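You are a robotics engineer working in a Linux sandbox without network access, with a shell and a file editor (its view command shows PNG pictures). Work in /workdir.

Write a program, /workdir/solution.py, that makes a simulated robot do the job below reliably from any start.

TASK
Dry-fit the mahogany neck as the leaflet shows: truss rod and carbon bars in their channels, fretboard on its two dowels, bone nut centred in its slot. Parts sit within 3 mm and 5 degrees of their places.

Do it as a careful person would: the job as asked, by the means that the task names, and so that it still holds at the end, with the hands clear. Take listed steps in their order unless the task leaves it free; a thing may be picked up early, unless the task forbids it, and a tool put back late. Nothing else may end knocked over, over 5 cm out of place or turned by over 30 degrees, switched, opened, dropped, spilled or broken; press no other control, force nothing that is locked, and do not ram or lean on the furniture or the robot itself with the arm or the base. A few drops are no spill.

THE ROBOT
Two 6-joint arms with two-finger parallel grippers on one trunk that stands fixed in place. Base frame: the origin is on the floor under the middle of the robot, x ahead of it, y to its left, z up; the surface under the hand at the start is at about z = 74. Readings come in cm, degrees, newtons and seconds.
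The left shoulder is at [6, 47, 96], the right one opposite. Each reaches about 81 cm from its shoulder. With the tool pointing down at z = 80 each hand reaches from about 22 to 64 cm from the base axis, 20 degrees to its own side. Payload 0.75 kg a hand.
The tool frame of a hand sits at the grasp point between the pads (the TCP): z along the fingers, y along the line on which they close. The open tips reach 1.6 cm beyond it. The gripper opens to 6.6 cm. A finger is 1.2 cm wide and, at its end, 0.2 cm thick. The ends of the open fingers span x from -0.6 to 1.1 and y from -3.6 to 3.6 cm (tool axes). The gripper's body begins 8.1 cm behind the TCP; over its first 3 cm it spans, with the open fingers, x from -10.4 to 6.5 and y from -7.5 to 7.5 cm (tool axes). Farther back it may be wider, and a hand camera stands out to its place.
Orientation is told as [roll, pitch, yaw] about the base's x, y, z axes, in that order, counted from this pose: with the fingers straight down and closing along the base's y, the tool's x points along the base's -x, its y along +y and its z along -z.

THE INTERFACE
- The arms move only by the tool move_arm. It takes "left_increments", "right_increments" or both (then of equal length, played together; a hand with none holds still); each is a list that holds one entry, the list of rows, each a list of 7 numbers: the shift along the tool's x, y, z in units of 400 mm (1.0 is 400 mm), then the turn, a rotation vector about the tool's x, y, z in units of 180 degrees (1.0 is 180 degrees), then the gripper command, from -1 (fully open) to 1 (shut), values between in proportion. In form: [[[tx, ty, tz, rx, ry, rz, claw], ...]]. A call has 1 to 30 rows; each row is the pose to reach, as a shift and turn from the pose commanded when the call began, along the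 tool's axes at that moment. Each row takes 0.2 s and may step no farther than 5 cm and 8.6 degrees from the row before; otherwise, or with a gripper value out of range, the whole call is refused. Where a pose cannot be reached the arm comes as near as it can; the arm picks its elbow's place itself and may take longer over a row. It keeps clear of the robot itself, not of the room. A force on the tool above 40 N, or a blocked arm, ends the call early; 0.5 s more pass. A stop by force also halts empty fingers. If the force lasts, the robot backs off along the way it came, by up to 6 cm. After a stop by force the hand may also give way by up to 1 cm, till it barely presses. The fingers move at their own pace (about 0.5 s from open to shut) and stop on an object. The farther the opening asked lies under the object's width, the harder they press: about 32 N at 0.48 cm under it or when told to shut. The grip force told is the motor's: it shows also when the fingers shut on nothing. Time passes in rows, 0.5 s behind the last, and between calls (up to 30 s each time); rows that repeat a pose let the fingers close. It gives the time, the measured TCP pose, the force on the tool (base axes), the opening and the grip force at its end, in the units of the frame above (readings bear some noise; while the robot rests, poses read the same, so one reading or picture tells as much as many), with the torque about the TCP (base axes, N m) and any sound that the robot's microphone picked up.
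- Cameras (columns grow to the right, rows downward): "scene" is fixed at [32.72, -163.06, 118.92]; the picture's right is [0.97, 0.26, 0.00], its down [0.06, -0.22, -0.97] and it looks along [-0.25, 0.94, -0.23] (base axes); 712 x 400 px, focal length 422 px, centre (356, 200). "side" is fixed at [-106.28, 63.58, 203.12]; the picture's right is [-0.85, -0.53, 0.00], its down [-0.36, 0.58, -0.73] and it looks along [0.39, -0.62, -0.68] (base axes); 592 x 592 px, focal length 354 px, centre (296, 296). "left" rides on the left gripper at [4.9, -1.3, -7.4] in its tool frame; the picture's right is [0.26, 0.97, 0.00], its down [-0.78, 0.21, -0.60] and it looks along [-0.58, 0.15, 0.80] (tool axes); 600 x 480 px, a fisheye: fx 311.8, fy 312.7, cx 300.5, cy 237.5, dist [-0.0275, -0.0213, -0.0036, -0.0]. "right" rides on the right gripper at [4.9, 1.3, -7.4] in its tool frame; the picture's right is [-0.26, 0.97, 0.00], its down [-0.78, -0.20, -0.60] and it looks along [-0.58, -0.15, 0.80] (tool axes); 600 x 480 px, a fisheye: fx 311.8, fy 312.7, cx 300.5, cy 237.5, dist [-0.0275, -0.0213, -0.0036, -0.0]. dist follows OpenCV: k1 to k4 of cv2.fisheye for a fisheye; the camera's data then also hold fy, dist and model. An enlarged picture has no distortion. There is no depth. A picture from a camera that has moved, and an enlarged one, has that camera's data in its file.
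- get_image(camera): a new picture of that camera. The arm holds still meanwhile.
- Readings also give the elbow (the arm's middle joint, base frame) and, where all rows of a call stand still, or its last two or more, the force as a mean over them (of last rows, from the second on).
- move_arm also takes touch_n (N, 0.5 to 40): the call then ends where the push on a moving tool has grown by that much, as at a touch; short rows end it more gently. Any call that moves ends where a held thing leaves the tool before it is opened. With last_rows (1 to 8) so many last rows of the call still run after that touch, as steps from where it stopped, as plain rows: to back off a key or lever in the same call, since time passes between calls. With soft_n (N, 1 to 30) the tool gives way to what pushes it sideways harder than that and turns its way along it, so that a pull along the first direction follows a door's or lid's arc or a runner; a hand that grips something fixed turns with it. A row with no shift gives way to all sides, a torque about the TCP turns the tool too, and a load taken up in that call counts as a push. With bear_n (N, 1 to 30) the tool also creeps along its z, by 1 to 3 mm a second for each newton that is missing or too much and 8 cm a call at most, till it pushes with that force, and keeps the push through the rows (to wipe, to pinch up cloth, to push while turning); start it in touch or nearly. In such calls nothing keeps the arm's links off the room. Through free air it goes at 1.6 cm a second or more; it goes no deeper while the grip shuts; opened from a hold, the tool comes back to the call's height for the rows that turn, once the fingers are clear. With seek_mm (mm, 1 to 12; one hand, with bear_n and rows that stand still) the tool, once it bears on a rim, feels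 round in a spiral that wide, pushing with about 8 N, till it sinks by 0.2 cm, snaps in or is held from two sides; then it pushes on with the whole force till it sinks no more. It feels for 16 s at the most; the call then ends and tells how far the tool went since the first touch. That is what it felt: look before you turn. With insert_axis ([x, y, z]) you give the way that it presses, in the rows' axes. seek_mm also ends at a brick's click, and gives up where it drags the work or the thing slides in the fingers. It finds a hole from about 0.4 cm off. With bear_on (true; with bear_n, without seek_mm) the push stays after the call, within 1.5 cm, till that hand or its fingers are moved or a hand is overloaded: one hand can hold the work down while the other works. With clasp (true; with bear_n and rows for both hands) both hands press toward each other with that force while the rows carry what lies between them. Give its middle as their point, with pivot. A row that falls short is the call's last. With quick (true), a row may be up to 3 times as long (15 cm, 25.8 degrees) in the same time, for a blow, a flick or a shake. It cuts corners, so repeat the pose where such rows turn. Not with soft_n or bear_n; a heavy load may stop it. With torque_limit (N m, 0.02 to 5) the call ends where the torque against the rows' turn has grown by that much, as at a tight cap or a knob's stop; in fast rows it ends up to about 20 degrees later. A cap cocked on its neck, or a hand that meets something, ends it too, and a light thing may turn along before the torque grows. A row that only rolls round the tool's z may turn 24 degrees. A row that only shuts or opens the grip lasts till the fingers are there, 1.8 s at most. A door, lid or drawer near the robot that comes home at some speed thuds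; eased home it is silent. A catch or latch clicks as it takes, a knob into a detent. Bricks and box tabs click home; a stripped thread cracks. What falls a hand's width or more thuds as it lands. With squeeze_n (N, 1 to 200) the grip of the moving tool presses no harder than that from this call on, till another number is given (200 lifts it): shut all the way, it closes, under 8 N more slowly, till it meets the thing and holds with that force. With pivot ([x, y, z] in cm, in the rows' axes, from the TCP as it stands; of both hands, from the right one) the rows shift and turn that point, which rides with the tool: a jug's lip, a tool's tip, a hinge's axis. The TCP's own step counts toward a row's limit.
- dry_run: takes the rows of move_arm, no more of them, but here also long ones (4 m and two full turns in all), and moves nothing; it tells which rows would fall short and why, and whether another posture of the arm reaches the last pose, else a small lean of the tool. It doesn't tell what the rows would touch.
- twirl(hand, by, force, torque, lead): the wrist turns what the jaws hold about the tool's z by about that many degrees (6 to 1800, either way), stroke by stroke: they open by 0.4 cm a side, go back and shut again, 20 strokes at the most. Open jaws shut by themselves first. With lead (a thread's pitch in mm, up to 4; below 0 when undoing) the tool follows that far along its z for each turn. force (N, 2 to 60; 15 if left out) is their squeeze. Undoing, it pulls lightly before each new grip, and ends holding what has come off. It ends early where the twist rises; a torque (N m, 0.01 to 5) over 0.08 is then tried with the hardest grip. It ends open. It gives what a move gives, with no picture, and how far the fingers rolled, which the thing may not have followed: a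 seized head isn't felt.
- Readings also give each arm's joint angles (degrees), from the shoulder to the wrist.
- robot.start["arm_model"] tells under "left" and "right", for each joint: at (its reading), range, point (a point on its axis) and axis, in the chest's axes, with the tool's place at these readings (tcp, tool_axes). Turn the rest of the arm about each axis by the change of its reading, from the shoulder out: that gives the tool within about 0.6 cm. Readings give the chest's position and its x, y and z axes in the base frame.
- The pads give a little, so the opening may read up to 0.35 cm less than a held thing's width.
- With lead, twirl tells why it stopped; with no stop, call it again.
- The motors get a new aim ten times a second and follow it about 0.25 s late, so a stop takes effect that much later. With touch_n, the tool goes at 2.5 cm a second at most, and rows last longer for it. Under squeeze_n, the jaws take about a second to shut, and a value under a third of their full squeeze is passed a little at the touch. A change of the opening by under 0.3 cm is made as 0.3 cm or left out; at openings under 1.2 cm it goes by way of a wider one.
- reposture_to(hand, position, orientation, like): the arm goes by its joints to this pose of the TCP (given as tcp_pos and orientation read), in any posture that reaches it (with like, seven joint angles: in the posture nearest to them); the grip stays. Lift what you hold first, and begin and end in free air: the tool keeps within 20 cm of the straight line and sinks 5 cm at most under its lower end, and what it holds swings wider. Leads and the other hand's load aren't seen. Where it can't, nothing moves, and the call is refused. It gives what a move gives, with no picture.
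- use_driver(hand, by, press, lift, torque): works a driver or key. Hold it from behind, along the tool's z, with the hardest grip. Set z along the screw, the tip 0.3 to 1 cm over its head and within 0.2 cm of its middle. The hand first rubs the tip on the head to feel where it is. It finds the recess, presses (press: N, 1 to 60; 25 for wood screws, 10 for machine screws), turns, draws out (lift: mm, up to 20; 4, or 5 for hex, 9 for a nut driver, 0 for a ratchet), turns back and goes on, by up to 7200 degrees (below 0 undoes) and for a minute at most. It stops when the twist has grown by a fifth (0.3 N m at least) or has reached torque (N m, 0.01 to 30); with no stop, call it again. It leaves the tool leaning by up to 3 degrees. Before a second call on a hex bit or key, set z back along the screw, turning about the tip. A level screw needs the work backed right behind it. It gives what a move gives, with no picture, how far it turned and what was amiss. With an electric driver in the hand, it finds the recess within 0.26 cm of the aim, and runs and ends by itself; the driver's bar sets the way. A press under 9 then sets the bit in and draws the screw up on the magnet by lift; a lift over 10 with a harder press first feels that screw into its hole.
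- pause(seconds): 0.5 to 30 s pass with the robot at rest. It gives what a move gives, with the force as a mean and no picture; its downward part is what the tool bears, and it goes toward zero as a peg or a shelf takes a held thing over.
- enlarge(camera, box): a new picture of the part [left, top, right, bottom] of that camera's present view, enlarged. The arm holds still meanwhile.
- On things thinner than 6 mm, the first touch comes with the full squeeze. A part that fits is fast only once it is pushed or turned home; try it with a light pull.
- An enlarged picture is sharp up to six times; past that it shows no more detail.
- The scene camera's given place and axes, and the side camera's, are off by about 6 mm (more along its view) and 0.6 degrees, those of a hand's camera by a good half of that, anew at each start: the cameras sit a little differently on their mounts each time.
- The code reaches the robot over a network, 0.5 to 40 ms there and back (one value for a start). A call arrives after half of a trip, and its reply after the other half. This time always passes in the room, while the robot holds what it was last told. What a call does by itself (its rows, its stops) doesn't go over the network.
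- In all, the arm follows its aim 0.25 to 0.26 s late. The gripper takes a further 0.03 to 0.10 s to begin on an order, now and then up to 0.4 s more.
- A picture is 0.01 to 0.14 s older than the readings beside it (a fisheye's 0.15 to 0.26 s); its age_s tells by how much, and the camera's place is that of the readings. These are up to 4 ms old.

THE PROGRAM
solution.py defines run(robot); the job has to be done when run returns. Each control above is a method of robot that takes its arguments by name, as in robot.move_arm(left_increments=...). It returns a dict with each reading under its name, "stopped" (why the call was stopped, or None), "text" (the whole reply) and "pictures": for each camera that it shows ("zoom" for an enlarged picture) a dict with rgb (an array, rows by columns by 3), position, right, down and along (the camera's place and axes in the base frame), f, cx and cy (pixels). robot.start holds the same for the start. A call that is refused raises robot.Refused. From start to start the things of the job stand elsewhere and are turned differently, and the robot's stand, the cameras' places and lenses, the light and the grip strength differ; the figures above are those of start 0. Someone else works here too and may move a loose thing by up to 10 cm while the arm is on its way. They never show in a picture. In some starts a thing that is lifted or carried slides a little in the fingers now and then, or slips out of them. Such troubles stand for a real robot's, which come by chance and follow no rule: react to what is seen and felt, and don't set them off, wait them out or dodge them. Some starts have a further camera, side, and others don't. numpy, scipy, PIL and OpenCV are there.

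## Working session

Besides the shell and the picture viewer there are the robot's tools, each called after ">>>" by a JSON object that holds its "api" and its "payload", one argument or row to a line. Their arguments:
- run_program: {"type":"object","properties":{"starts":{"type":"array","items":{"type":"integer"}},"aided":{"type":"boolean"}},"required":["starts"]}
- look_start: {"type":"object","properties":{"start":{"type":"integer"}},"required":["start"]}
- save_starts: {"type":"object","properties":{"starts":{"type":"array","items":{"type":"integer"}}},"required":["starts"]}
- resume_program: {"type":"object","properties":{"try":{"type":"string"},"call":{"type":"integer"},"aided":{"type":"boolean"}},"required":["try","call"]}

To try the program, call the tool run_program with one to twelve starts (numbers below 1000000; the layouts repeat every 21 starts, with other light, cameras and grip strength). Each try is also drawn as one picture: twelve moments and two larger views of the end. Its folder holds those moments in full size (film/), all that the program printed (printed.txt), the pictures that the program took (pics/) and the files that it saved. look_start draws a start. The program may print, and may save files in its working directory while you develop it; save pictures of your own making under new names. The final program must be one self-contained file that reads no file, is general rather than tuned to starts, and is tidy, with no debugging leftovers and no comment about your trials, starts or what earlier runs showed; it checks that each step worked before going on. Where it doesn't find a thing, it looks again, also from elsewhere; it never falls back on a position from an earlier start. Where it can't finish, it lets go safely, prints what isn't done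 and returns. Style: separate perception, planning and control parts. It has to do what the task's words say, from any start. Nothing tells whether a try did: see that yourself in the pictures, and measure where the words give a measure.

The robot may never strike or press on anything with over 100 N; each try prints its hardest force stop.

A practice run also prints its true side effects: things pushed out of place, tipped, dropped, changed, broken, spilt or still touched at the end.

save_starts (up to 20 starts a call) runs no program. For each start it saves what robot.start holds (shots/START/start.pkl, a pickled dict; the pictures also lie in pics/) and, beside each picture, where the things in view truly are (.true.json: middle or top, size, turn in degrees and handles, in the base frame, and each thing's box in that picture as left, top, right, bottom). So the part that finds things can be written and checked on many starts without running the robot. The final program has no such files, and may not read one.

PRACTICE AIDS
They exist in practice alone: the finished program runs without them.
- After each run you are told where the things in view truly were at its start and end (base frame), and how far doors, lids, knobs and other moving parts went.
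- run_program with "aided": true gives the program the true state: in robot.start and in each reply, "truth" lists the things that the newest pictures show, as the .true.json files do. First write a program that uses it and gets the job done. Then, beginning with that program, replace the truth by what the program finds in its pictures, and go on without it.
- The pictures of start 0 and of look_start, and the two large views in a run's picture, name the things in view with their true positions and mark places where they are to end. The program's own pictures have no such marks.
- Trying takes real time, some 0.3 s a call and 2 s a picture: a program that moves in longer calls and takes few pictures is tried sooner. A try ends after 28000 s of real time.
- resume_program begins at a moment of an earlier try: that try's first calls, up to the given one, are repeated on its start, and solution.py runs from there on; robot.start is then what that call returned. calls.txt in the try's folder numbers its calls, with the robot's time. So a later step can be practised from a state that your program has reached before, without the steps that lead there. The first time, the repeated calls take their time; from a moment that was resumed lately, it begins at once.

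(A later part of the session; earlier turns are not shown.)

```bash
cd /workdir; ls; wc -l src/*; cat build.py; cat hooks.py
```

```text
brief.sh
build.py
dev.py
devlib.py
exp
hooks.py
log.sh
mock.py
mont.py
pics
plot.py
refit.py
runs
shots
show.py
solution.py
src
src_bak_025
src_bak_031
start0
sub.py
v
    22 src/00_head.py
   179 src/10_geometry.py
   264 src/20_models.py
   145 src/25_parts.py
   350 src/30_perception.py
   126 src/40_calibration.py
   269 src/50_planning.py
   168 src/60_control.py
   305 src/70_workshop.py
   320 src/80_job.py
  2148 total
import sys,glob
# build.py            -> final solution.py
# build.py dev [exp]  -> with dev hooks (and an experiment's run())
s='\n\n'.join(open(f).read().rstrip('\n')+'\n' for f in sorted(glob.glob('/workdir/src/*.py')))
if len(sys.argv)>1:
    s+='\n\n'+open('/workdir/devlib.py').read()+'\n'+open('/workdir/hooks.py').read()
    for f in sys.argv[2:]:s+='\n'+open(f).read()
open('/workdir/solution.py','w').write(s)
import sys,pickle,time,os,traceback
sys.stdout=open('out.txt','w',buffering=1)
np.set_printoptions(precision=2,suppress=True,linewidth=200)
cv2.setNumThreads(1)
try:
    import ctypes
        for _n in('scipy_openblas_set_num_threads64_','scipy_openblas_set_num_threads','openblas_set_num_threads'):
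            if hasattr(ctypes.CDLL(_l),_n):getattr(ctypes.CDLL(_l),_n)(1)
except Exception as _e:print(_e)
T0=time.time();os.makedirs('dbg',exist_ok=True);NOTE=[0]
def _l(v,n=2):return '['+' '.join('%g'%(round(x,n)+0) for x in np.ravel(v))+']'
def _tw(t):return _l(t[:3])+_l(t[3:]/DEG,1)
def _pp(p):return '(%.2f %.2f %.2f) y%.1f p%.1f r%.1f'%(*origin(p),np.arctan2(-p[0,1],p[1,1])/DEG,np.arcsin(p[2,1].clip(-1,1))/DEG,np.arcsin(-p[2,0].clip(-1,1))/DEG) if p is not None else 'None'
def _vd(v):return vars(v)|dict(screens=[(s.corners,s.planes) for s in v.screens],fingers=[f.corners for f in v.fingers])
def _say(*a):
    if LAND[0]:print();LAND[0]=0
    print(f'[{NOTE[0]:3d} c{CALLS[0]} {time.time()-T0:.0f}s]',*a)
def _note(self,kind,*a):
    if kind=='land':
        k,m=a
        if k==0:print('      land',end='')
        print(' %.0f'%(abs(m[:,:2]).max()*100)+'/%.0f'%(m[np.abs(m[:,2]).argmax(),2]*100),end='');LAND[0]=1;return
    if kind=='sank':print('   sank %.0fN%s'%(a[0],_l(a[1])),end='');LAND[0]=1;return
    if kind=='state':
        pickle.dump(dict(hands=[{k:v for k,v in vars(h).items() if k not in('robot','partner','linkage','calibration','held')}|dict(cal={k:v for k,v in vars(h.calibration).items() if k!='linkage'}) for h in self.hands],parts=[(p.place,p.goal) for p in self.parts],leaflet=self.leaflet.corners,stands=[self.stands.get(s) for s in(BLOCK,ROD_REST,BOARD_REST)],surveys=self.surveys),open(f'dbg/state_{CALLS[0]}.pkl','wb'));return
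    if kind=='noway':
        h,G=a;_say('NOWAY',h.side,'q',(h.q/DEG).round(),'other',(h.partner.q/DEG).round(),[(h.calibration.joints(g)/DEG).round().tolist() for g in G[:2]],origin(G[0]) if G else '');return
    if LAND[0]:print();LAND[0]=0
    NOTE[0]+=1
    if kind in('look','first'):
        hand,views,fit=a[:3];t=tw(twist_between(np.eye(4),fit.place,origin(hand.tool)))
        _say(f'  {kind} {hand.side} n{len(views)} sup {fit.support:.2f}/{fit.count} x {fit.cross_support:.2f}/{fit.cross_count} d',t,np.round(a[3:],2),'eye',views[0].eye.round(0))
    elif kind in('measure','inspect'):
        hand,views,fit,p=a;k=p if kind=='inspect' else p.kind
        d=_tw(twist_between(p.place,fit.place,origin(p.place))) if kind=='measure' else ''
        _say(f'{kind} {k.name} sup {fit.support:.2f}/{fit.count} x {fit.cross_support:.2f}/{fit.cross_count}',_pp(fit.place),'d',d,'w %.2f'%hand.opening,_true(k,fit.place))
        pickle.dump(dict(views=[_vd(v) for v in views],place=fit.place,kind=k.name,guess=getattr(p,'place',None)),open(f'dbg/{NOTE[0]:03d}.pkl','wb'))
    elif kind=='mount':_say('mount',_tw(a[0]),a[1:])
    elif kind=='found':_say('found',a[0].kind.name,_pp(a[0].place))
    elif kind=='candidate':_say('  cand',a[0].name,'%.2f q%.2f/%d'%(a[1],a[2].quality,a[2].count),_pp(a[2].place))
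    elif kind=='plan':
        p,t=a
        if not t.hand:return _say('plan',p.kind.name,'NONE')
        g=t.grasp['tool'];J=t.hand.calibration.joints
        _say('plan',p.kind.name,t.hand.side,'cost %.1f'%t.cost,'tip',_l(point(g,TIP)),'z',_l(g[:3,2]),'y',_l(g[:3,1]),'q',_l(J(t.start@g)/DEG,0),_l(J(t.goal@g)/DEG,0),'to',_pp(t.goal).split(' p')[0])
    elif kind=='gripped':_say('gripped %.2f %.0fN'%(a[0].opening,a[0].squeeze))
    elif kind=='sunk':
        h,p,g,stop=a;_say('sunk stop %.2f'%stop,'by readings',(carry(h.tool@p.hold,p.kind.marks)-carry(g,p.kind.marks)).round(2).tolist())
    elif kind=='offsets':
        p,o=a;_say('OFFSETS' if p.hold is not None else 'hover',*map(_l,o))
    elif kind=='halt':_say('HALT',a[0].side,(a[1]['stopped'] or '')[11:95],a[1][a[0].side+'_ft_force'],[k for k in a[1] if 'reach' in k],'tip',_l(point(a[0].tool,TIP)))
    else:_say(kind,*a)
LAND=[0];CALLS=[0]
Workshop.note=_note;Hand.note=_note;Fitter.PATIENCE=3
class _Robot:
    def __init__(s,r):s._r=r;s.start=r.start;s.Refused=r.Refused
    def __getattr__(s,n):
        CALLS[0]+=1;f=getattr(s._r,n)
        def g(**k):
            r=f(**k);t=r.get('truth')
            if t and r.get('pictures'):_truth(t)
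            return r
        return g
TR={};NECK0=[]
def _truth(t):
    t=t['things'] if isinstance(t,dict) else t
    for nm in('truss rod','carbon bar','black dowel','dotted fretboard','top nut','mahogany neck'):
        L=[e for e in t if e['name'].endswith(nm)]
        if L:TR[nm]=(CALLS[0],L)
    if not NECK0 and 'mahogany neck' in TR:NECK0.append(TR['mahogany neck'][1][0])
def _true(k,place):
    L=[v for n,v in TR.items() if n.endswith(k.name)]
    if not L or 'mahogany neck' not in TR:return ''
    n=TR['mahogany neck'][1][0];c=np.array(n['centre']);R=turn(-(n['yaw']+90)*DEG,Z)
    P=[(R@(e['centre']-c)+(0,0,c[2]-74),e) for e in L[0][1]];p,e=min(P,key=lambda x:norm(x[0]-origin(place)))
    m=c-NECK0[0]['centre']
    return 'T%s y%d t%d'%(_l(p,1),e['yaw']-n['yaw'],e['tilt'])+(' old' if CALLS[0]-L[0][0]>3 else '')+(' NECK%s %d'%(_l(m,1),n['yaw']-NECK0[0]['yaw']) if abs(m).max()>.15 or n['yaw']!=NECK0[0]['yaw'] else '')
_run=run
_init=Workshop.__init__;_stock0=Workshop.take_stock
def _resume(path):
    "dev: continue from a pickled state (file runs/RUN/dbg/state_CALL.pkl)"
    S=pickle.load(open(path,'rb'));CALLS[0]=int(path.split('_')[-1][:-4])
    def init(self,robot):
        robot.start=pickle.load(open(os.path.dirname(path)+'/start.pkl','rb'));_init(self,robot)
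        for h,d in zip(self.hands,S['hands']):vars(h.calibration).update(d.pop('cal'));vars(h).update(d)
        for p,(a,b) in zip(self.parts,S['parts']):p.place,p.goal=a,b
        self.leaflet=Solid(S['leaflet']);self.stands={s:p for s,p in zip((BLOCK,ROD_REST,BOARD_REST),S['stands']) if p is not None};self.surveys=S['surveys']
    def stock(self):Workshop.take_stock=_stock0
    Workshop.__init__=init;Workshop.take_stock=stock
def run(robot):
    robot=_Robot(robot)
    if robot.start.get('truth'):_truth(robot.start['truth'])
    if 'arm_model' not in robot.start or CALLS[0] or os.path.exists('/workdir/resume.txt'):_resume(open('/workdir/resume.txt').read().strip())
    else:pickle.dump(robot.start,open('dbg/start.pkl','wb'))
    try:_run(robot)
    except Exception:print();print(traceback.format_exc())
    _say('END')
```

```bash
cd /workdir; cat src/00_head.py src/10_geometry* src/20_models* src/25_parts*
```

```text
"""Dry-fits a guitar neck: truss rod, two carbon bars, two dowels, fretboard and nut.

The parts of this file, in order: geometry, models, perception, calibration, planning, control, job.
Lengths are in cm and angles in radians. Poses are 4 x 4 matrices. Unless said otherwise they are in
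the neck frame: origin on the bench under the middle of the neck, y from heel to head, z up.
"""
import itertools
from contextlib import suppress
from dataclasses import dataclass, field
from functools import cached_property

import cv2
import numpy as np
from scipy.linalg import block_diag
from scipy.ndimage import gaussian_filter1d, map_coordinates, maximum_filter
from scipy.spatial import ConvexHull
from scipy.spatial.transform import Rotation
from scipy.stats import siegelslopes


class Trouble(Exception):
    """A step that did not work out."""
# ======================================================================================================
# Geometry
# ======================================================================================================
X, Y, Z = np.eye(3)
DEG = np.pi / 180
UPRIGHT, HALF_TURN, UPSIDE_DOWN = np.eye(3), np.diag([-1.0, -1, 1]), np.diag([-1.0, 1, -1])


def norm(vectors):
    return np.linalg.norm(vectors, axis=-1)


def unit(vectors):
    return vectors / np.maximum(norm(vectors), 1e-12)[..., None]


def dot(a, b):
    return np.sum(a * b, axis=-1)


def turn(angle, axis):
    """Rotation matrices for one angle or an array of them."""
    vectors = np.asarray(angle, float)[..., None] * axis
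    return Rotation.from_rotvec(vectors.reshape(-1, 3)).as_matrix().reshape(*vectors.shape, 3)


def rotvec(rotations):
    return Rotation.from_matrix(rotations.reshape(-1, 3, 3)).as_rotvec().reshape(rotations.shape[:-1])


def pose(position=(0, 0, 0), rotation=np.eye(3)):
    position = np.asarray(position, float)
    result = np.zeros(np.broadcast_shapes(position.shape[:-1], rotation.shape[:-2]) + (4, 4))
    result[..., :3, :3], result[..., :3, 3], result[..., 3, 3] = rotation, position, 1
    return result


def frame(position, *axes):
    """A pose from three rounded axes."""
    return pose(position, Rotation.from_matrix(np.transpose(axes)).as_matrix())


def origin(poses):
    return poses[..., :3, 3]


def inverse(poses):
    back = np.swapaxes(poses[..., :3, :3], -1, -2)
    return pose(-dot(back, origin(poses)[..., None, :]), back)


def carry(poses, points):
    """Maps points (n x 3) through one pose or through each of many."""
    return np.asarray(points, float) @ np.swapaxes(poses[..., :3, :3], -1, -2) + origin(poses)[..., None, :]


def point(poses, local):
    return carry(poses, [local])[..., 0, :]


def shifted(poses, shift):
    return pose(shift) @ poses


def twisted(poses, twist, pivot):
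    """Shifts by twist[:3] and turns by the rotation vector twist[3:] about the pivot."""
    twist = np.asarray(twist, float)
    rotation = turn(1.0, twist[..., 3:])
    return pose(pivot - dot(rotation, np.asarray(pivot)[..., None, :]) + twist[..., :3], rotation) @ poses


def twist_between(start, end, pivot):
    motion = end @ inverse(start)
    moved = dot(motion[..., :3, :3], np.asarray(pivot)[..., None, :]) + origin(motion)
    return np.concatenate([moved - pivot, rotvec(motion[..., :3, :3])], axis=-1)


def between(start, end, step, angle, pivot=None):
    """Even steps from one pose (left out) to another, with the pivot on a straight line."""
    pivot = origin(start) if pivot is None else pivot
    twist = twist_between(start, end, pivot)
    way = norm(twist[:3]) + norm(twist[3:]) * norm(origin(start) - pivot)
    count = int(np.ceil(max(way / step, norm(twist[3:]) / angle, 1)))
    return twisted(start, np.outer(np.arange(1, count + 1) / count, twist), pivot)


def levelled(place):
    """The part of a pose's rotation that is about the vertical."""
    return turn(np.arctan2(-place[0, 1], place[1, 1]), Z)


def point_slopes(levers):
    """How points at these levers from the pivot move with a small twist: three rows for each."""
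    return np.vstack([np.hstack([np.eye(3), np.cross(lever, np.eye(3))]) for lever in levers])


def repivoted(covariance, shift):
    """The covariance of a twist, when its pivot is shifted."""
    change = np.vstack([point_slopes([shift]), np.eye(6)[3:]])
    return change @ covariance @ change.T


def spread(shift, angle):
    """The six standard deviations of a twist; either half may be one number or three."""
    return np.concatenate([np.broadcast_to(shift, 3), np.broadcast_to(angle, 3) * DEG])


class Solid:
    """A convex body."""

    def __init__(self, corners):
        self.corners = np.array(corners, float)
        planes = ConvexHull(self.corners).equations
        self.planes = planes[np.unique(planes.round(4) + 0.0, axis=0, return_index=True)[1]]

    def at(self, place):
        moved = object.__new__(Solid)
        moved.corners, moved.planes = carry(place, self.corners), self.planes @ inverse(place)
        return moved

    def grown(self, margin):
        larger = object.__new__(Solid)
        larger.corners, larger.planes = self.corners, self.planes - (0, 0, 0, margin)
        return larger

    def heights(self, points):
        return points @ self.planes[:, :3].T + self.planes[:, 3]

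    def distance(self, points):
        """A lower bound of each point's distance; negative inside."""
        return self.heights(points).max(axis=-1)

    def hides(self, eye, points, grow):
        """Tells for each point whether the sight line to it passes through the body."""
        near, far = self.heights(eye) - grow, self.heights(points) - grow
        cut = near / np.where(near == far, 1e-12, near - far)
        enters = np.where(near > 0, np.where(far < 0, cut, 1), 0).max(axis=-1)
        leaves = np.where((near <= 0) & (far > 0), cut, 1).min(axis=-1)
        return enters < leaves

    def ridges(self):
        """Yields each edge's two ends and the normals of the two faces that meet there."""
        touches = abs(self.heights(self.corners)) < 1e-3
        for faces in itertools.combinations(range(len(self.planes)), 2):
            ends = self.corners[touches[:, faces].all(axis=1)]
            if len(ends) == 2:
                yield ends[0], ends[1], self.planes[faces, :3]

    def wires(self, step):
        """Points along the edges."""
        return np.vstack([np.linspace(a, b, int(norm(b - a) / step) + 2) for a, b, _ in self.ridges()])


def box(xs, ys, zs):
    return Solid(list(itertools.product(xs, ys, zs)))


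def stick(width, ys, height, bevel):
    """A bar along y whose long edges are bevelled."""
    return Solid([(sx * (width / 2 - dx), y, sz * (height / 2 - dz)) for sx in (-1, 1) for sz in (-1, 1) for y in ys
                  for dx, dz in ((bevel, 0), (0, bevel))])


def slab(outline, zs):
    """A body that is symmetric in x, from its half widths along y."""
    return Solid([(side * x, y, z) for x, y in outline for side in (-1, 1) for z in zs])


def cylinder(radius, ends, axis, sides=12):
    rim = turn(np.arange(sides) * 2 * np.pi / sides, axis) @ (X * radius / np.cos(np.pi / sides) ** 0.5)
    return Solid(np.vstack([rim + end * axis for end in ends]))


def clearance(points, solids):
    """The least distance from the points to the solids, as far as it is under 3 cm."""
    points = points.reshape(-1, 3)
    low, high = points.min(axis=0) - 3, points.max(axis=0) + 3
    near = (s for s in solids if np.all(s.corners.max(axis=0) > low) and np.all(s.corners.min(axis=0) < high))
    return min((solid.distance(points).min() for solid in near), default=3.0)
# ======================================================================================================
# Models: the shapes of the neck, the parts and the gripper, and the edges that a camera can see on them
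# ======================================================================================================
# A contrast holds weights on log red, green and blue; the weighted sum is higher on an edge's inner side.
LIGHT = np.array([0.55, 0.4, 0.05])
DARK = -LIGHT
SOOT = np.array([-1.0, 0.0, 0.8])
BLUE = np.array([-0.6, 0.0, 0.6])
PALE = np.array([-1.0, 0.0, 1.1])
ANY = np.zeros(3)
BLACK, AZURE, WHITE, BROWN = range(4)
EDGE = np.dtype([("point", float, 3), ("tangent", float, 3), ("inward", float, 3), ("contrast", float, 3),
                 ("faces", float, (2, 3)), ("spacing", float)])


def edge_samples(points, tangent, inward, contrast, faces, spacing):
    samples = np.zeros(len(points), EDGE)
    for name, value in zip(EDGE.names, (points, tangent, inward, contrast, faces, spacing)):
        samples[name] = value
    return samples


def line(start, end, inward, contrast, faces=(Z, -Z)):
    """Samples of a straight edge, each with the spacing at which it is needed.

    The edge shows where just one of its two faces looks at the camera; by default it always does.
    """
    start, way = np.array(start, float), np.subtract(end, start)
    count = 2 ** int(np.ceil(np.log2(max(norm(way) / 0.2, 4 if norm(way) > 0.3 else 2))))
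    index = np.arange(1, count)
    spacing = np.maximum(norm(way), 1.5) * (index & -index) / count
    return edge_samples(start + np.outer(index / count, way), unit(way), inward, contrast, faces, spacing)


def ring(centre, radius, contrast):
    index = np.arange(1, 17)
    out = turn(index * np.pi / 8, Z) @ X
    return edge_samples(centre + radius * out, np.cross(Z, out), -out, contrast, (Z, -Z), 0.3 * (index & -index))


def rectangle(xs, ys, z, contrast):
    corners = np.array([(xs[i], ys[j], z) for i, j in ((0, 0), (1, 0), (1, 1), (0, 1))])
    return np.concatenate([line(a, b, unit(corners.mean(axis=0) - (a + b) / 2), contrast)
                           for a, b in zip(corners, np.roll(corners, -1, axis=0))])


def silhouette(solid, contrast):
    return np.concatenate([line(a, b, -unit(faces.sum(axis=0)), contrast, faces) for a, b, faces in solid.ridges()])


def creases(solid):
    """The edges between two faces that are both in sight."""
    return np.concatenate([line(a, b, unit(faces[0] - faces[1]), ANY, faces * [[1], [-1]]) for a, b, faces in solid.ridges()])


def mirrored(edges):
    """The edges together with their mirror image in x."""
    twin = edges.copy()
    for name in ("point", "tangent", "inward", "faces"):
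        twin[name][..., 0] *= -1
    return np.concatenate([edges, twin])


def probes(colour, weight, xs, ys, zs=(0,)):
    """Points at which a colour speaks for a shape (weight above 0) or against it: x, y, z, colour, weight."""
    points = np.array(list(itertools.product(xs, ys, zs)), float)
    return np.column_stack([points, np.tile((colour, weight / len(points)), (len(points), 1))])


def streak(colour, start, end, flank):
    """Probes for a coloured line along y with none of that colour beside it or beyond its ends."""
    along, beyond = np.linspace(start + 0.2, end - 0.2, int(np.clip((end - start) * 4, 6, 90))), (0.6, 0.9, 1.2)
    return np.vstack([probes(colour, 1, [0], along), probes(colour, -0.8, (-flank, flank), along),
                      probes(colour, -0.4, [0], [*np.subtract(start, beyond), *np.add(end, beyond)])])


@dataclass(eq=False)
class Shape:
    """A rigid thing, with its stances: each way in which it can lie, and the probes for it as it lies so.

    Its outline may look too wide or too narrow by its fuzz, and is sampled a gap of pixels apart.
    """
    solids: list
    edges: np.ndarray
    stances: list = ()
    axis: np.ndarray = field(default_factory=lambda: Y)
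    fuzz: float = 0.04
    gap: float = 9.0

    @property
    def corners(self):
        return np.vstack([solid.corners for solid in self.solids])

    @property
    def size(self):
        return np.ptp(self.corners, axis=0)

    @cached_property
    def wires(self):
        return np.vstack([solid.wires(min(0.7, self.size.max() / 8)) for solid in self.solids])

    def solids_at(self, place):
        return [solid.at(place) for solid in self.solids]


NECK_TOP, HEAD_TOP, JIG_TOP, CLAMP_TOP = 3.1, 2.34, 0.89, 2.03
HEEL, NUT_SLOT = -32.05, (14.96, 15.59)
NECK_OUTLINE = ((2.9, HEEL), (2.15, 16.35))
HEAD_OUTLINE = ((2.2, 16.35), (2.34, 17.14), (3.715, 19.88), (3.15, 30.3), (1.5, 32.05))
ROD_CHANNEL_END, POCKET_END = 11.02, -28.76
BAR_CHANNEL_X, BAR_CHANNEL_Y = 1.15, (-26.65, 9.52)
DOWEL_HOLES = ((1.25, -29.21), (1.25, 13.15))
TUNER_HOLES = tuple(itertools.product((-2.01, 2.01), (21.375, 25.2, 29.03)))
CLAMPS = (((2.835, 4.275), (-27.08, -23.06)), ((2.28, 3.735), (7.92, 11.93)), ((-4.275, -2.835), (-27.08, -23.06)),
          ((-3.735, -2.28), (7.92, 11.93)), ((-2.19, 2.19), (-33.41, HEEL)), ((-1.5, 1.5), (32.07, 33.8)))
BENCH_X, BENCH_Y = (-23.5, 40.0), (-39.0, 36.0)


def neck_shape():
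    jig = box((-5, 5), (-34.04, 34.04), (0, JIG_TOP))
    solids = [jig, slab(NECK_OUTLINE, (JIG_TOP, NECK_TOP)), slab(HEAD_OUTLINE[1:], (JIG_TOP, HEAD_TOP))]
    solids += [box(xs, ys, (JIG_TOP, CLAMP_TOP)) for xs, ys in CLAMPS]
    rim = NECK_TOP - 0.02
    half = [line((*NECK_OUTLINE[0], rim), (*NECK_OUTLINE[1], rim), -X, LIGHT),
            line((0.525, HEEL, rim), (0.525, POCKET_END, rim), X, LIGHT),
            line((0.335, POCKET_END, rim), (0.335, ROD_CHANNEL_END, rim), X, LIGHT),
            line((0.525, HEEL, rim), (2.9, HEEL, rim), Y, ANY),
            rectangle((BAR_CHANNEL_X - 0.295, BAR_CHANNEL_X + 0.295), BAR_CHANNEL_Y, rim, DARK)]
    half += [line((*a, HEAD_TOP), (*b, HEAD_TOP), -X, LIGHT) for a, b in zip(HEAD_OUTLINE[1:3], HEAD_OUTLINE[2:4])]
    edges = [mirrored(np.concatenate(half)), silhouette(jig, DARK),
             line((-0.335, ROD_CHANNEL_END, rim), (0.335, ROD_CHANNEL_END, rim), Y, LIGHT)]
    edges += [line((-2, y, rim), (2, y, rim), side * Y, LIGHT) for y, side in zip((*NUT_SLOT, 16.35), (-1, 1, -1))]
    edges += [rectangle(xs, ys, CLAMP_TOP - 0.02, LIGHT) for xs, ys in CLAMPS]
    edges += [ring((*hole, rim), 0.32, DARK) for hole in DOWEL_HOLES]
    edges += [ring((*hole, HEAD_TOP), 0.49, DARK) for hole in TUNER_HOLES]
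    return Shape(solids, np.concatenate(edges), fuzz=0.001)


def plain_shape(solid, contrast, marks):
    return Shape([solid], silhouette(solid, contrast), [(UPRIGHT, marks)])


def rod_shape():
    """Only the blue sleeve has edges to go by: the metal ends mirror what is around them."""
    sleeve = (-16.75, 20.0)
    body, brass = stick(0.6, sleeve, 0.9, 0.1), cylinder(0.45, (-21.4, -18.4), Y)
    ends = [stick(0.6, ys, 0.9, 0.1) for ys in ((-18.4, sleeve[0]), (sleeve[1], 21.4))]
    edges = silhouette(body, BLUE)
    edges = [edges[abs(edges["tangent"] @ Y) > 0.9]]
    for y, inward in zip(sleeve, (Y, -Y)):
        edges.append(line((-0.27, y, 0.45), (0.27, y, 0.45), inward, BLUE, (Z, 0 * Z)))
        edges.append(mirrored(line((0.3, y, -0.4), (0.3, y, 0.4), inward, BLUE, (X, 0 * X))))
    marks = np.vstack([streak(AZURE, *sleeve, 0.9), probes(BROWN, 0.2, [0], np.linspace(-21, -18.8, 8))])
    return Shape([body, *ends, brass], np.concatenate(edges), [(UPRIGHT, marks)])


BOARD_LENGTH, SCALE_LENGTH = 47.0, 63.6
BOARD_Y = NUT_SLOT[0] - BOARD_LENGTH / 2


def board_half_width(y):
    return np.interp(y, (-BOARD_LENGTH / 2, BOARD_LENGTH / 2), (2.9, 2.15))


def board_shape():
    body = slab([(board_half_width(y), y) for y in (-BOARD_LENGTH / 2, BOARD_LENGTH / 2)], (-0.3, 0.3))
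    frets = BOARD_LENGTH / 2 - SCALE_LENGTH * (1 - 2 ** (-np.arange(23) / 12))
    fields = (frets[:-1] + frets[1:]) / 2
    dots = fields[[2, 4, 6, 8, 11, 14, 16, 18]]
    edges = [silhouette(body, ANY), ring((0.22, fields[11], 0.3), 0.29, DARK)]
    edges += [ring((x, y - BOARD_Y, 0.3), 0.35, DARK) for x, y in DOWEL_HOLES]
    edges += [ring((1.22, y, 0.3), 0.29, DARK) for y in dots]
    for y, side in itertools.product(frets[1:], (-1, 1)):
        edges.append(line((-2, y + side * 0.045, 0.3), (2, y + side * 0.045, 0.3), -side * Y, DARK))
    marks = [probes(BLACK, 1.3, [1.22], dots, [0.3]), probes(BLACK, -1.3, [1.22], [*(dots - 1), *(dots + 1)], [0.3])]
    return Shape([body], np.concatenate(edges), [(UPRIGHT, np.vstack(marks))])


def rest_shape(half_width, spans, top):
    """Two cross bars on a low spine."""
    bars = [box((-half_width, half_width), ys, (0, top)) for ys in (spans, np.negative(spans))]
    across, middle = np.linspace(-half_width + 0.4, half_width - 0.4, 20), np.mean(spans)
    marks = [probes(BROWN, 1.2, across, (-middle, middle), [1.2]),
             probes(BROWN, -1.2, across, np.outer((-1, 1), (middle - 2, middle + 2)).ravel(), [1.2])]
    edges = [silhouette(bar, -BLUE) for bar in bars]
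    spine = box((-1.1, 1.1), (-middle, middle), (0, 0.65))
    return Shape([*bars, spine], np.concatenate(edges), [(UPRIGHT, np.vstack(marks))])


def block_shape():
    inner, outer = np.linspace(-4, 4, 9), (-5.3, 5.3)
    marks = [probes(BROWN, 1, inner, inner, [0.6]), probes(BROWN, -0.5, inner, outer, [0.6]),
             probes(BROWN, -0.5, outer, inner, [0.6])]
    return plain_shape(box((-4.5, 4.5), (-4.5, 4.5), (-1, 1)), -BLUE, np.vstack(marks))


def dowel_shape():
    heights = (-0.6, -0.2, 0.2, 0.6)
    marks = [probes(BLACK, 1, [0], [0], heights), probes(BLACK, -0.6, (-0.8, 0.8), [0], heights),
             probes(BLACK, -0.6, [0], (-0.8, 0.8), heights), probes(BLACK, -0.3, [0], [0], (1.6, 2.0))]
    body = Solid(np.vstack([cylinder(0.3, (-0.825, 0.825), Z).corners, cylinder(0.225, (-0.9, 0.9), Z).corners]))
    stances = [(UPRIGHT, np.vstack(marks)), (turn(np.pi / 2, X), streak(BLACK, -0.9, 0.9, 0.9))]
    return Shape([body], silhouette(body, SOOT), stances, Z, gap=4.5)


def nut_shape():
    body = box((-0.25, 0.25), (-2.15, 2.15), (-0.6, 0.6))
    stances = [(attitude, streak(WHITE, -2.15, 2.15, 1.2)) for attitude in (UPRIGHT, turn(np.pi / 2, Y))]
    return Shape([body], np.concatenate([silhouette(body, PALE), creases(body)]), stances, gap=6)


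NECK, ROD, BOARD, DOWEL, BLOCK = neck_shape(), rod_shape(), board_shape(), dowel_shape(), block_shape()
BAR = plain_shape(stick(0.5, (-18, 18), 0.6, 0.04), SOOT, streak(BLACK, -18, 18, 0.8))
NUT = nut_shape()
BARE_NECK = Shape(NECK.solids, NECK.edges[(NECK.edges["point"][:, 2] > CLAMP_TOP) | (abs(NECK.edges["tangent"] @ Y) > 0.7)],
                  fuzz=NECK.fuzz)
ROD_REST, BOARD_REST = rest_shape(5.6, (12, 14), 1.6), rest_shape(3.45, (13.2, 14.8), 1.4)

BENCH = box((-100, 100), (-100, 100), (-5, 0))
HARDWARE_TRAY = [box((-20, 16), (-70, BENCH_Y[0]), (0, 2)), box((-20, 16), (-70, -40.5), (0, 4.5))]


def leaflet_solid(ends):
    """The standing leaflet, from the two ends of its foot."""
    along = unit(ends[1] - ends[0])
    back = np.cross(along, Z)
    return Solid([end + side * 1.5 * along + depth * back + z * Z for end, side in zip(ends, (-1, 1))
                  for depth, z in ((-0.3, 0), (10.5, 27.5), (15, 27.5), (22, 0))])


# The robot's own deck, in the base frame.
DECK = box((-30, 16.5), (-62, 62), (75, 84.5))

# The gripper, in its tool frame. The fingers are given shut, the one on the side of +y.
TIP_X, TIP_Z, FULL_OPENING = (-0.16, 0.85), 1.6, 6.6
TIP = np.array([np.mean(TIP_X), 0, TIP_Z])
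FINGER = (Solid([(x, y, z) for xs, ys, z in ((TIP_X, (0, 0.16), TIP_Z), ((-1.55, 1.7), (0.33, 2.0), -2.6))
                 for x in xs for y in ys]),
          Solid([(x, y, z) for xs, ys, z in (((-1.55, 1.7), (0.33, 2.0), -2.6), ((-2.3, 2.9), (0.5, 2.7), -4.6),
                                             ((-3.2, 2.6), (0.8, 2.9), -8.1)) for x in xs for y in ys]))
PALM = (box((-3.2, 2.6), (-7.5, 7.5), (-11, -8.1)), box((-3.8, 3.8), (-3.8, 3.8), (-21, -11)),
        box((-10.4, -3), (-2.6, 2.6), (-14.5, -9.5)))
LENS_HOUSING = box((2.6, 6.5), (-2.8, 2.8), (-10.5, -7.0))
OTHER_SIDE = pose(rotation=np.diag([1.0, -1, 1]))


def finger_places(opening):
    return pose((0, opening / 2, 0)), OTHER_SIDE @ pose((0, opening / 2, 0))


def finger_solids(opening):
    return [solid.at(place) for place in finger_places(opening) for solid in FINGER]


def fingertip_edges(opening):
    """The outline that the hand's own camera sees of both fingertips."""
    edges = []
    for side in (-1, 1):
        back, front = (np.array([x, side * opening / 2, TIP_Z]) for x in TIP_X)
        outer = front + (0, side * 0.162, 0)
        edges += [line(back, front, side * Y, DARK), line(front, outer, -X, DARK),
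                  line(outer, outer + (0.22, side * 0.553, -1.2), -side * Y - X, DARK),
                  line(back, back + (-0.495, side * 0.125, -1.5), side * Y, DARK)]
    return np.concatenate(edges)
# ======================================================================================================
# The parts: where each belongs, how it can lie, and how it can be gripped
# ======================================================================================================
POINTING_DOWN = np.array([[0, 1, 0], [1, 0, 0], [0, 0, -1.0]])
GRASP = np.dtype([("tool", float, (4, 4)), ("width", float), ("cost", float)])


def signed(*values):
    return (0, *values, *np.negative(values))


def pinches(shape, headings, depth, pitches, offsets=(0,), rolls=(0,), skews=(0,), corner=1.0, cost=0.0, lever=1.0):
    """Grasps from above, in the part's frame.

    The pads close along x turned by the heading. A point of the tips' edge, from their middle (corner 0)
    to their lower corner (1), lies so deep under the part's top and so far along y from its centre.
    """
    table = np.array(list(itertools.product(headings, pitches, rolls, skews, offsets)), float)
    heading, pitch, roll, skew = table[:, :4].T * DEG
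    rotation = turn(heading, Z) @ POINTING_DOWN @ turn(roll, X) @ turn(skew, Z) @ turn(pitch, Y)
    centres, solid = table[:, 4:] * Y, shape.solids[0]
    slopes = rotation[..., 1] * (1, 1, 0) @ solid.planes[:, :3].T
    width = 2 * (-solid.heights(centres) / np.maximum(slopes, 1e-6)).min(axis=1)
    edge = TIP - np.outer(np.clip(rotation[:, 2, 0] * 4, -1, 1), X) * corner * np.ptp(TIP_X) / 2
    height = shape.size[2] / 2 - depth - width / 2 * abs(np.sin(roll))
    grasps = np.zeros(len(table), GRASP)
    grasps["tool"] = pose(centres + np.outer(height, Z) - dot(rotation, edge[:, None]), rotation)
    grasps["width"] = width + 1.2 * abs(np.sin(skew))
    grasps["cost"] = cost + pitch ** 2 + (roll / 0.14) ** 2 + (skew / 0.25) ** 2 + (table[:, 4] / lever) ** 2
    return grasps[grasps["width"] < FULL_OPENING - 0.35]


@dataclass(eq=False)
class Kind:
    """A kind of part.

    It sinks by `seat` into its goal, and gets in if its marks are within their slack. It is offered leaning by
    `lean` degrees and short of its stop by `backoff`. It is rocked `across` its groove, or in circles if it has none.
    It is pushed with up to `firmness` newtons, and counts as seated within its tolerance.
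    """
    name: str
    shape: Shape
    goals: list
    seat: float
    marks: list
    slack: list
    grasps: np.ndarray
    symmetries: np.ndarray
    yaws: np.ndarray
    tilts: np.ndarray
    lean: float = 0.0
    backoff: float = 0.0
    across: tuple = (1, 0, 0)
    firmness: float = 16.0
    tolerance: float = 0.3

    @property
    def long(self):
        return bool(self.shape.size.max() > 10)

    @property
    def doubt(self):
        """How far off a guess of its pose may be."""
        return spread(0.3, 1.0 if self.long else 5.0)

    @property
    def looseness(self):
        """How far off a guess of its pose in the fingers may be, in the tool's axes."""
        return spread((0.3, 0.08, 0.3), (2, 4, 2)) if self.long else spread((0.15, 0.04, 0.15), (1, 10, 1))

    @property
    def slips(self):
        """Twists in the tool frame by which it may have slid between the pads, the smallest first."""
        steps = (signed(0.7, 1.4), signed(1.5, 3, 5, 8)) if self.long else (signed(0.5), signed(12, 25, 40))
        twists = [np.array([along, 0, 0, 0, pitch * DEG, 0]) for along, pitch in itertools.product(*steps)]
        return sorted(twists, key=lambda twist: abs(twist[0]) + abs(twist[4]) * self.shape.size.max() / 2)[1:]


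def part_kinds():
    """The parts in the leaflet's order."""
    pitches, alone, slight = signed(10, 20, 30, 38, 45, 50), pose()[None], np.arange(-4, 4.1, 0.5)
    rod = Kind("truss rod", ROD, [pose((0, ROD_CHANNEL_END - 21.4, NECK_TOP - 0.45))], 0.9,
               [(0, -18.4, -0.45), (0, 21.4, -0.45)], [(0.025, 0.08, 0.08), (0.1, 0.1, 0.25)],
               pinches(ROD, (0, 180), 0.48, pitches, signed(1, 2, 3), signed(4, 8), lever=2.5),
               alone, np.arange(360), slight, lean=2.5, backoff=0.4, tolerance=0.25)
    bar = Kind("carbon bar", BAR, [pose((x, np.mean(BAR_CHANNEL_Y), NECK_TOP - 0.3)) for x in (BAR_CHANNEL_X, -BAR_CHANNEL_X)],
               0.6, [(0, -18, -0.3), (0, 18, -0.3)], [(0.025, 0.08, 0.08), (0.1, 0.1, 0.25)],
               pinches(BAR, (0, 180), 0.34, pitches, signed(2, 4, 6, 8, 10), signed(4, 8), lever=8),
               alone, np.arange(-90, 90), slight, lean=2.5, backoff=0.3)
    rolled = pose(rotation=np.concatenate([turn(np.arange(0, 360, 10) * DEG, Z) @ end for end in (UPRIGHT, UPSIDE_DOWN)]))
    dowel = Kind("dowel", DOWEL, [pose((*hole, NECK_TOP - 0.3)) for hole in DOWEL_HOLES], 1.2,
                 [(0, 0, -0.9), (0, 0, 0.9)], [(0.03, 0.03, 0.12), (0.07, 0.07, 0.12)],
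                 np.concatenate([pinches(DOWEL, [0], 0.6, signed(10, 20, 30, 38, 45, 50, 55), corner=0.5),
                                 pinches(DOWEL, [0], 0.35, (-50, -45, -40, 40, 45, 50), corner=-0.4, cost=1.5)]),
                 rolled, np.arange(0, 180, 20), np.zeros(1), across=(0, 0, 0), firmness=32)
    board = Kind("fretboard", BOARD, [pose((0, BOARD_Y, NECK_TOP + 0.3))], 0.6,
                 [*((x, y - BOARD_Y, -0.3) for x, y in DOWEL_HOLES), (-2.5, 0, -0.3)],
                 [(0.03, 0.03, 0.08), (0.08, 0.08, 0.25), (0.2, 0.2, 0.15)],
                 pinches(BOARD, (0, 180), 0.5, pitches, signed(1, 2, 3), signed(3, 7, 11, 15), signed(6, 12, 18, 24), lever=2),
                 alone, np.arange(360), np.zeros(1), lean=1.3, across=(0, 0, 0))
    turned = pose(rotation=np.array([UPRIGHT, HALF_TURN, UPSIDE_DOWN, HALF_TURN @ UPSIDE_DOWN]))
    nut = Kind("nut", NUT, [pose((0, np.mean(NUT_SLOT), NECK_TOP + 0.3), turn(np.pi / 2, Z))], 0.3,
               [(0, -2.15, -0.6), (0, 2.15, -0.6), (0, 0, 0.6)], [(0.08, 0.035, 0.08)] * 2 + [(0.15, 0.06, 0.1)],
               np.concatenate([pinches(NUT, [0], 0.4, (*pitches, 54, -54), signed(0.8, 1.5), signed(4, 8, 12), lever=2),
                               pinches(NUT, [90], 0.35, pitches, corner=0.6, cost=1.5),
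                               pinches(NUT, [90], 0.5, (-45, 45), corner=-0.4, cost=2.5)]),
               turned, np.arange(0, 180, 5), np.arange(-40, 41, 5), across=(0, 1, 0), firmness=4, tolerance=0.2)
    return rod, bar, dowel, board, nut


KINDS = ROD_KIND, BAR_KIND, DOWEL_KIND, BOARD_KIND, NUT_KIND = part_kinds()


@dataclass(eq=False)
class Part:
    """One part, with its pose as far as known, and its goal once it is seated.

    While it is held: its pose in the tool frame, its width between the pads, and where it was taken from.
    Its trials count how often it was found in its seat after a setback.
    """
    kind: Kind
    place: np.ndarray = None
    goal: np.ndarray = None
    hold: np.ndarray = None
    width: float = None
    home: np.ndarray = None
    trials: int = 0

    @property
    def shape(self):
        return self.kind.shape

    def nearest(self, goal):
        """Of the poses that are equivalent to a goal, the one that is most like its own."""
        goals = goal @ self.kind.symmetries
        return goals[norm(twist_between(self.place, goals, origin(goal))[:, 3:]).argmin()]

    def engages(self, goal):
        """Tells whether it is partly in its seat, and so should be pressed rather than taken out.

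        A dowel is never taken out again: when it sticks, the neck comes up with it.
        """
        offsets = carry(self.place, self.kind.marks) - carry(goal, self.kind.marks)
        sunk = offsets[:, 2].min() < self.kind.seat - 0.12 and abs(offsets[:, :2]).max() < 0.45
        return sunk and (self.trials == 0 or self.kind is DOWEL_KIND)
```

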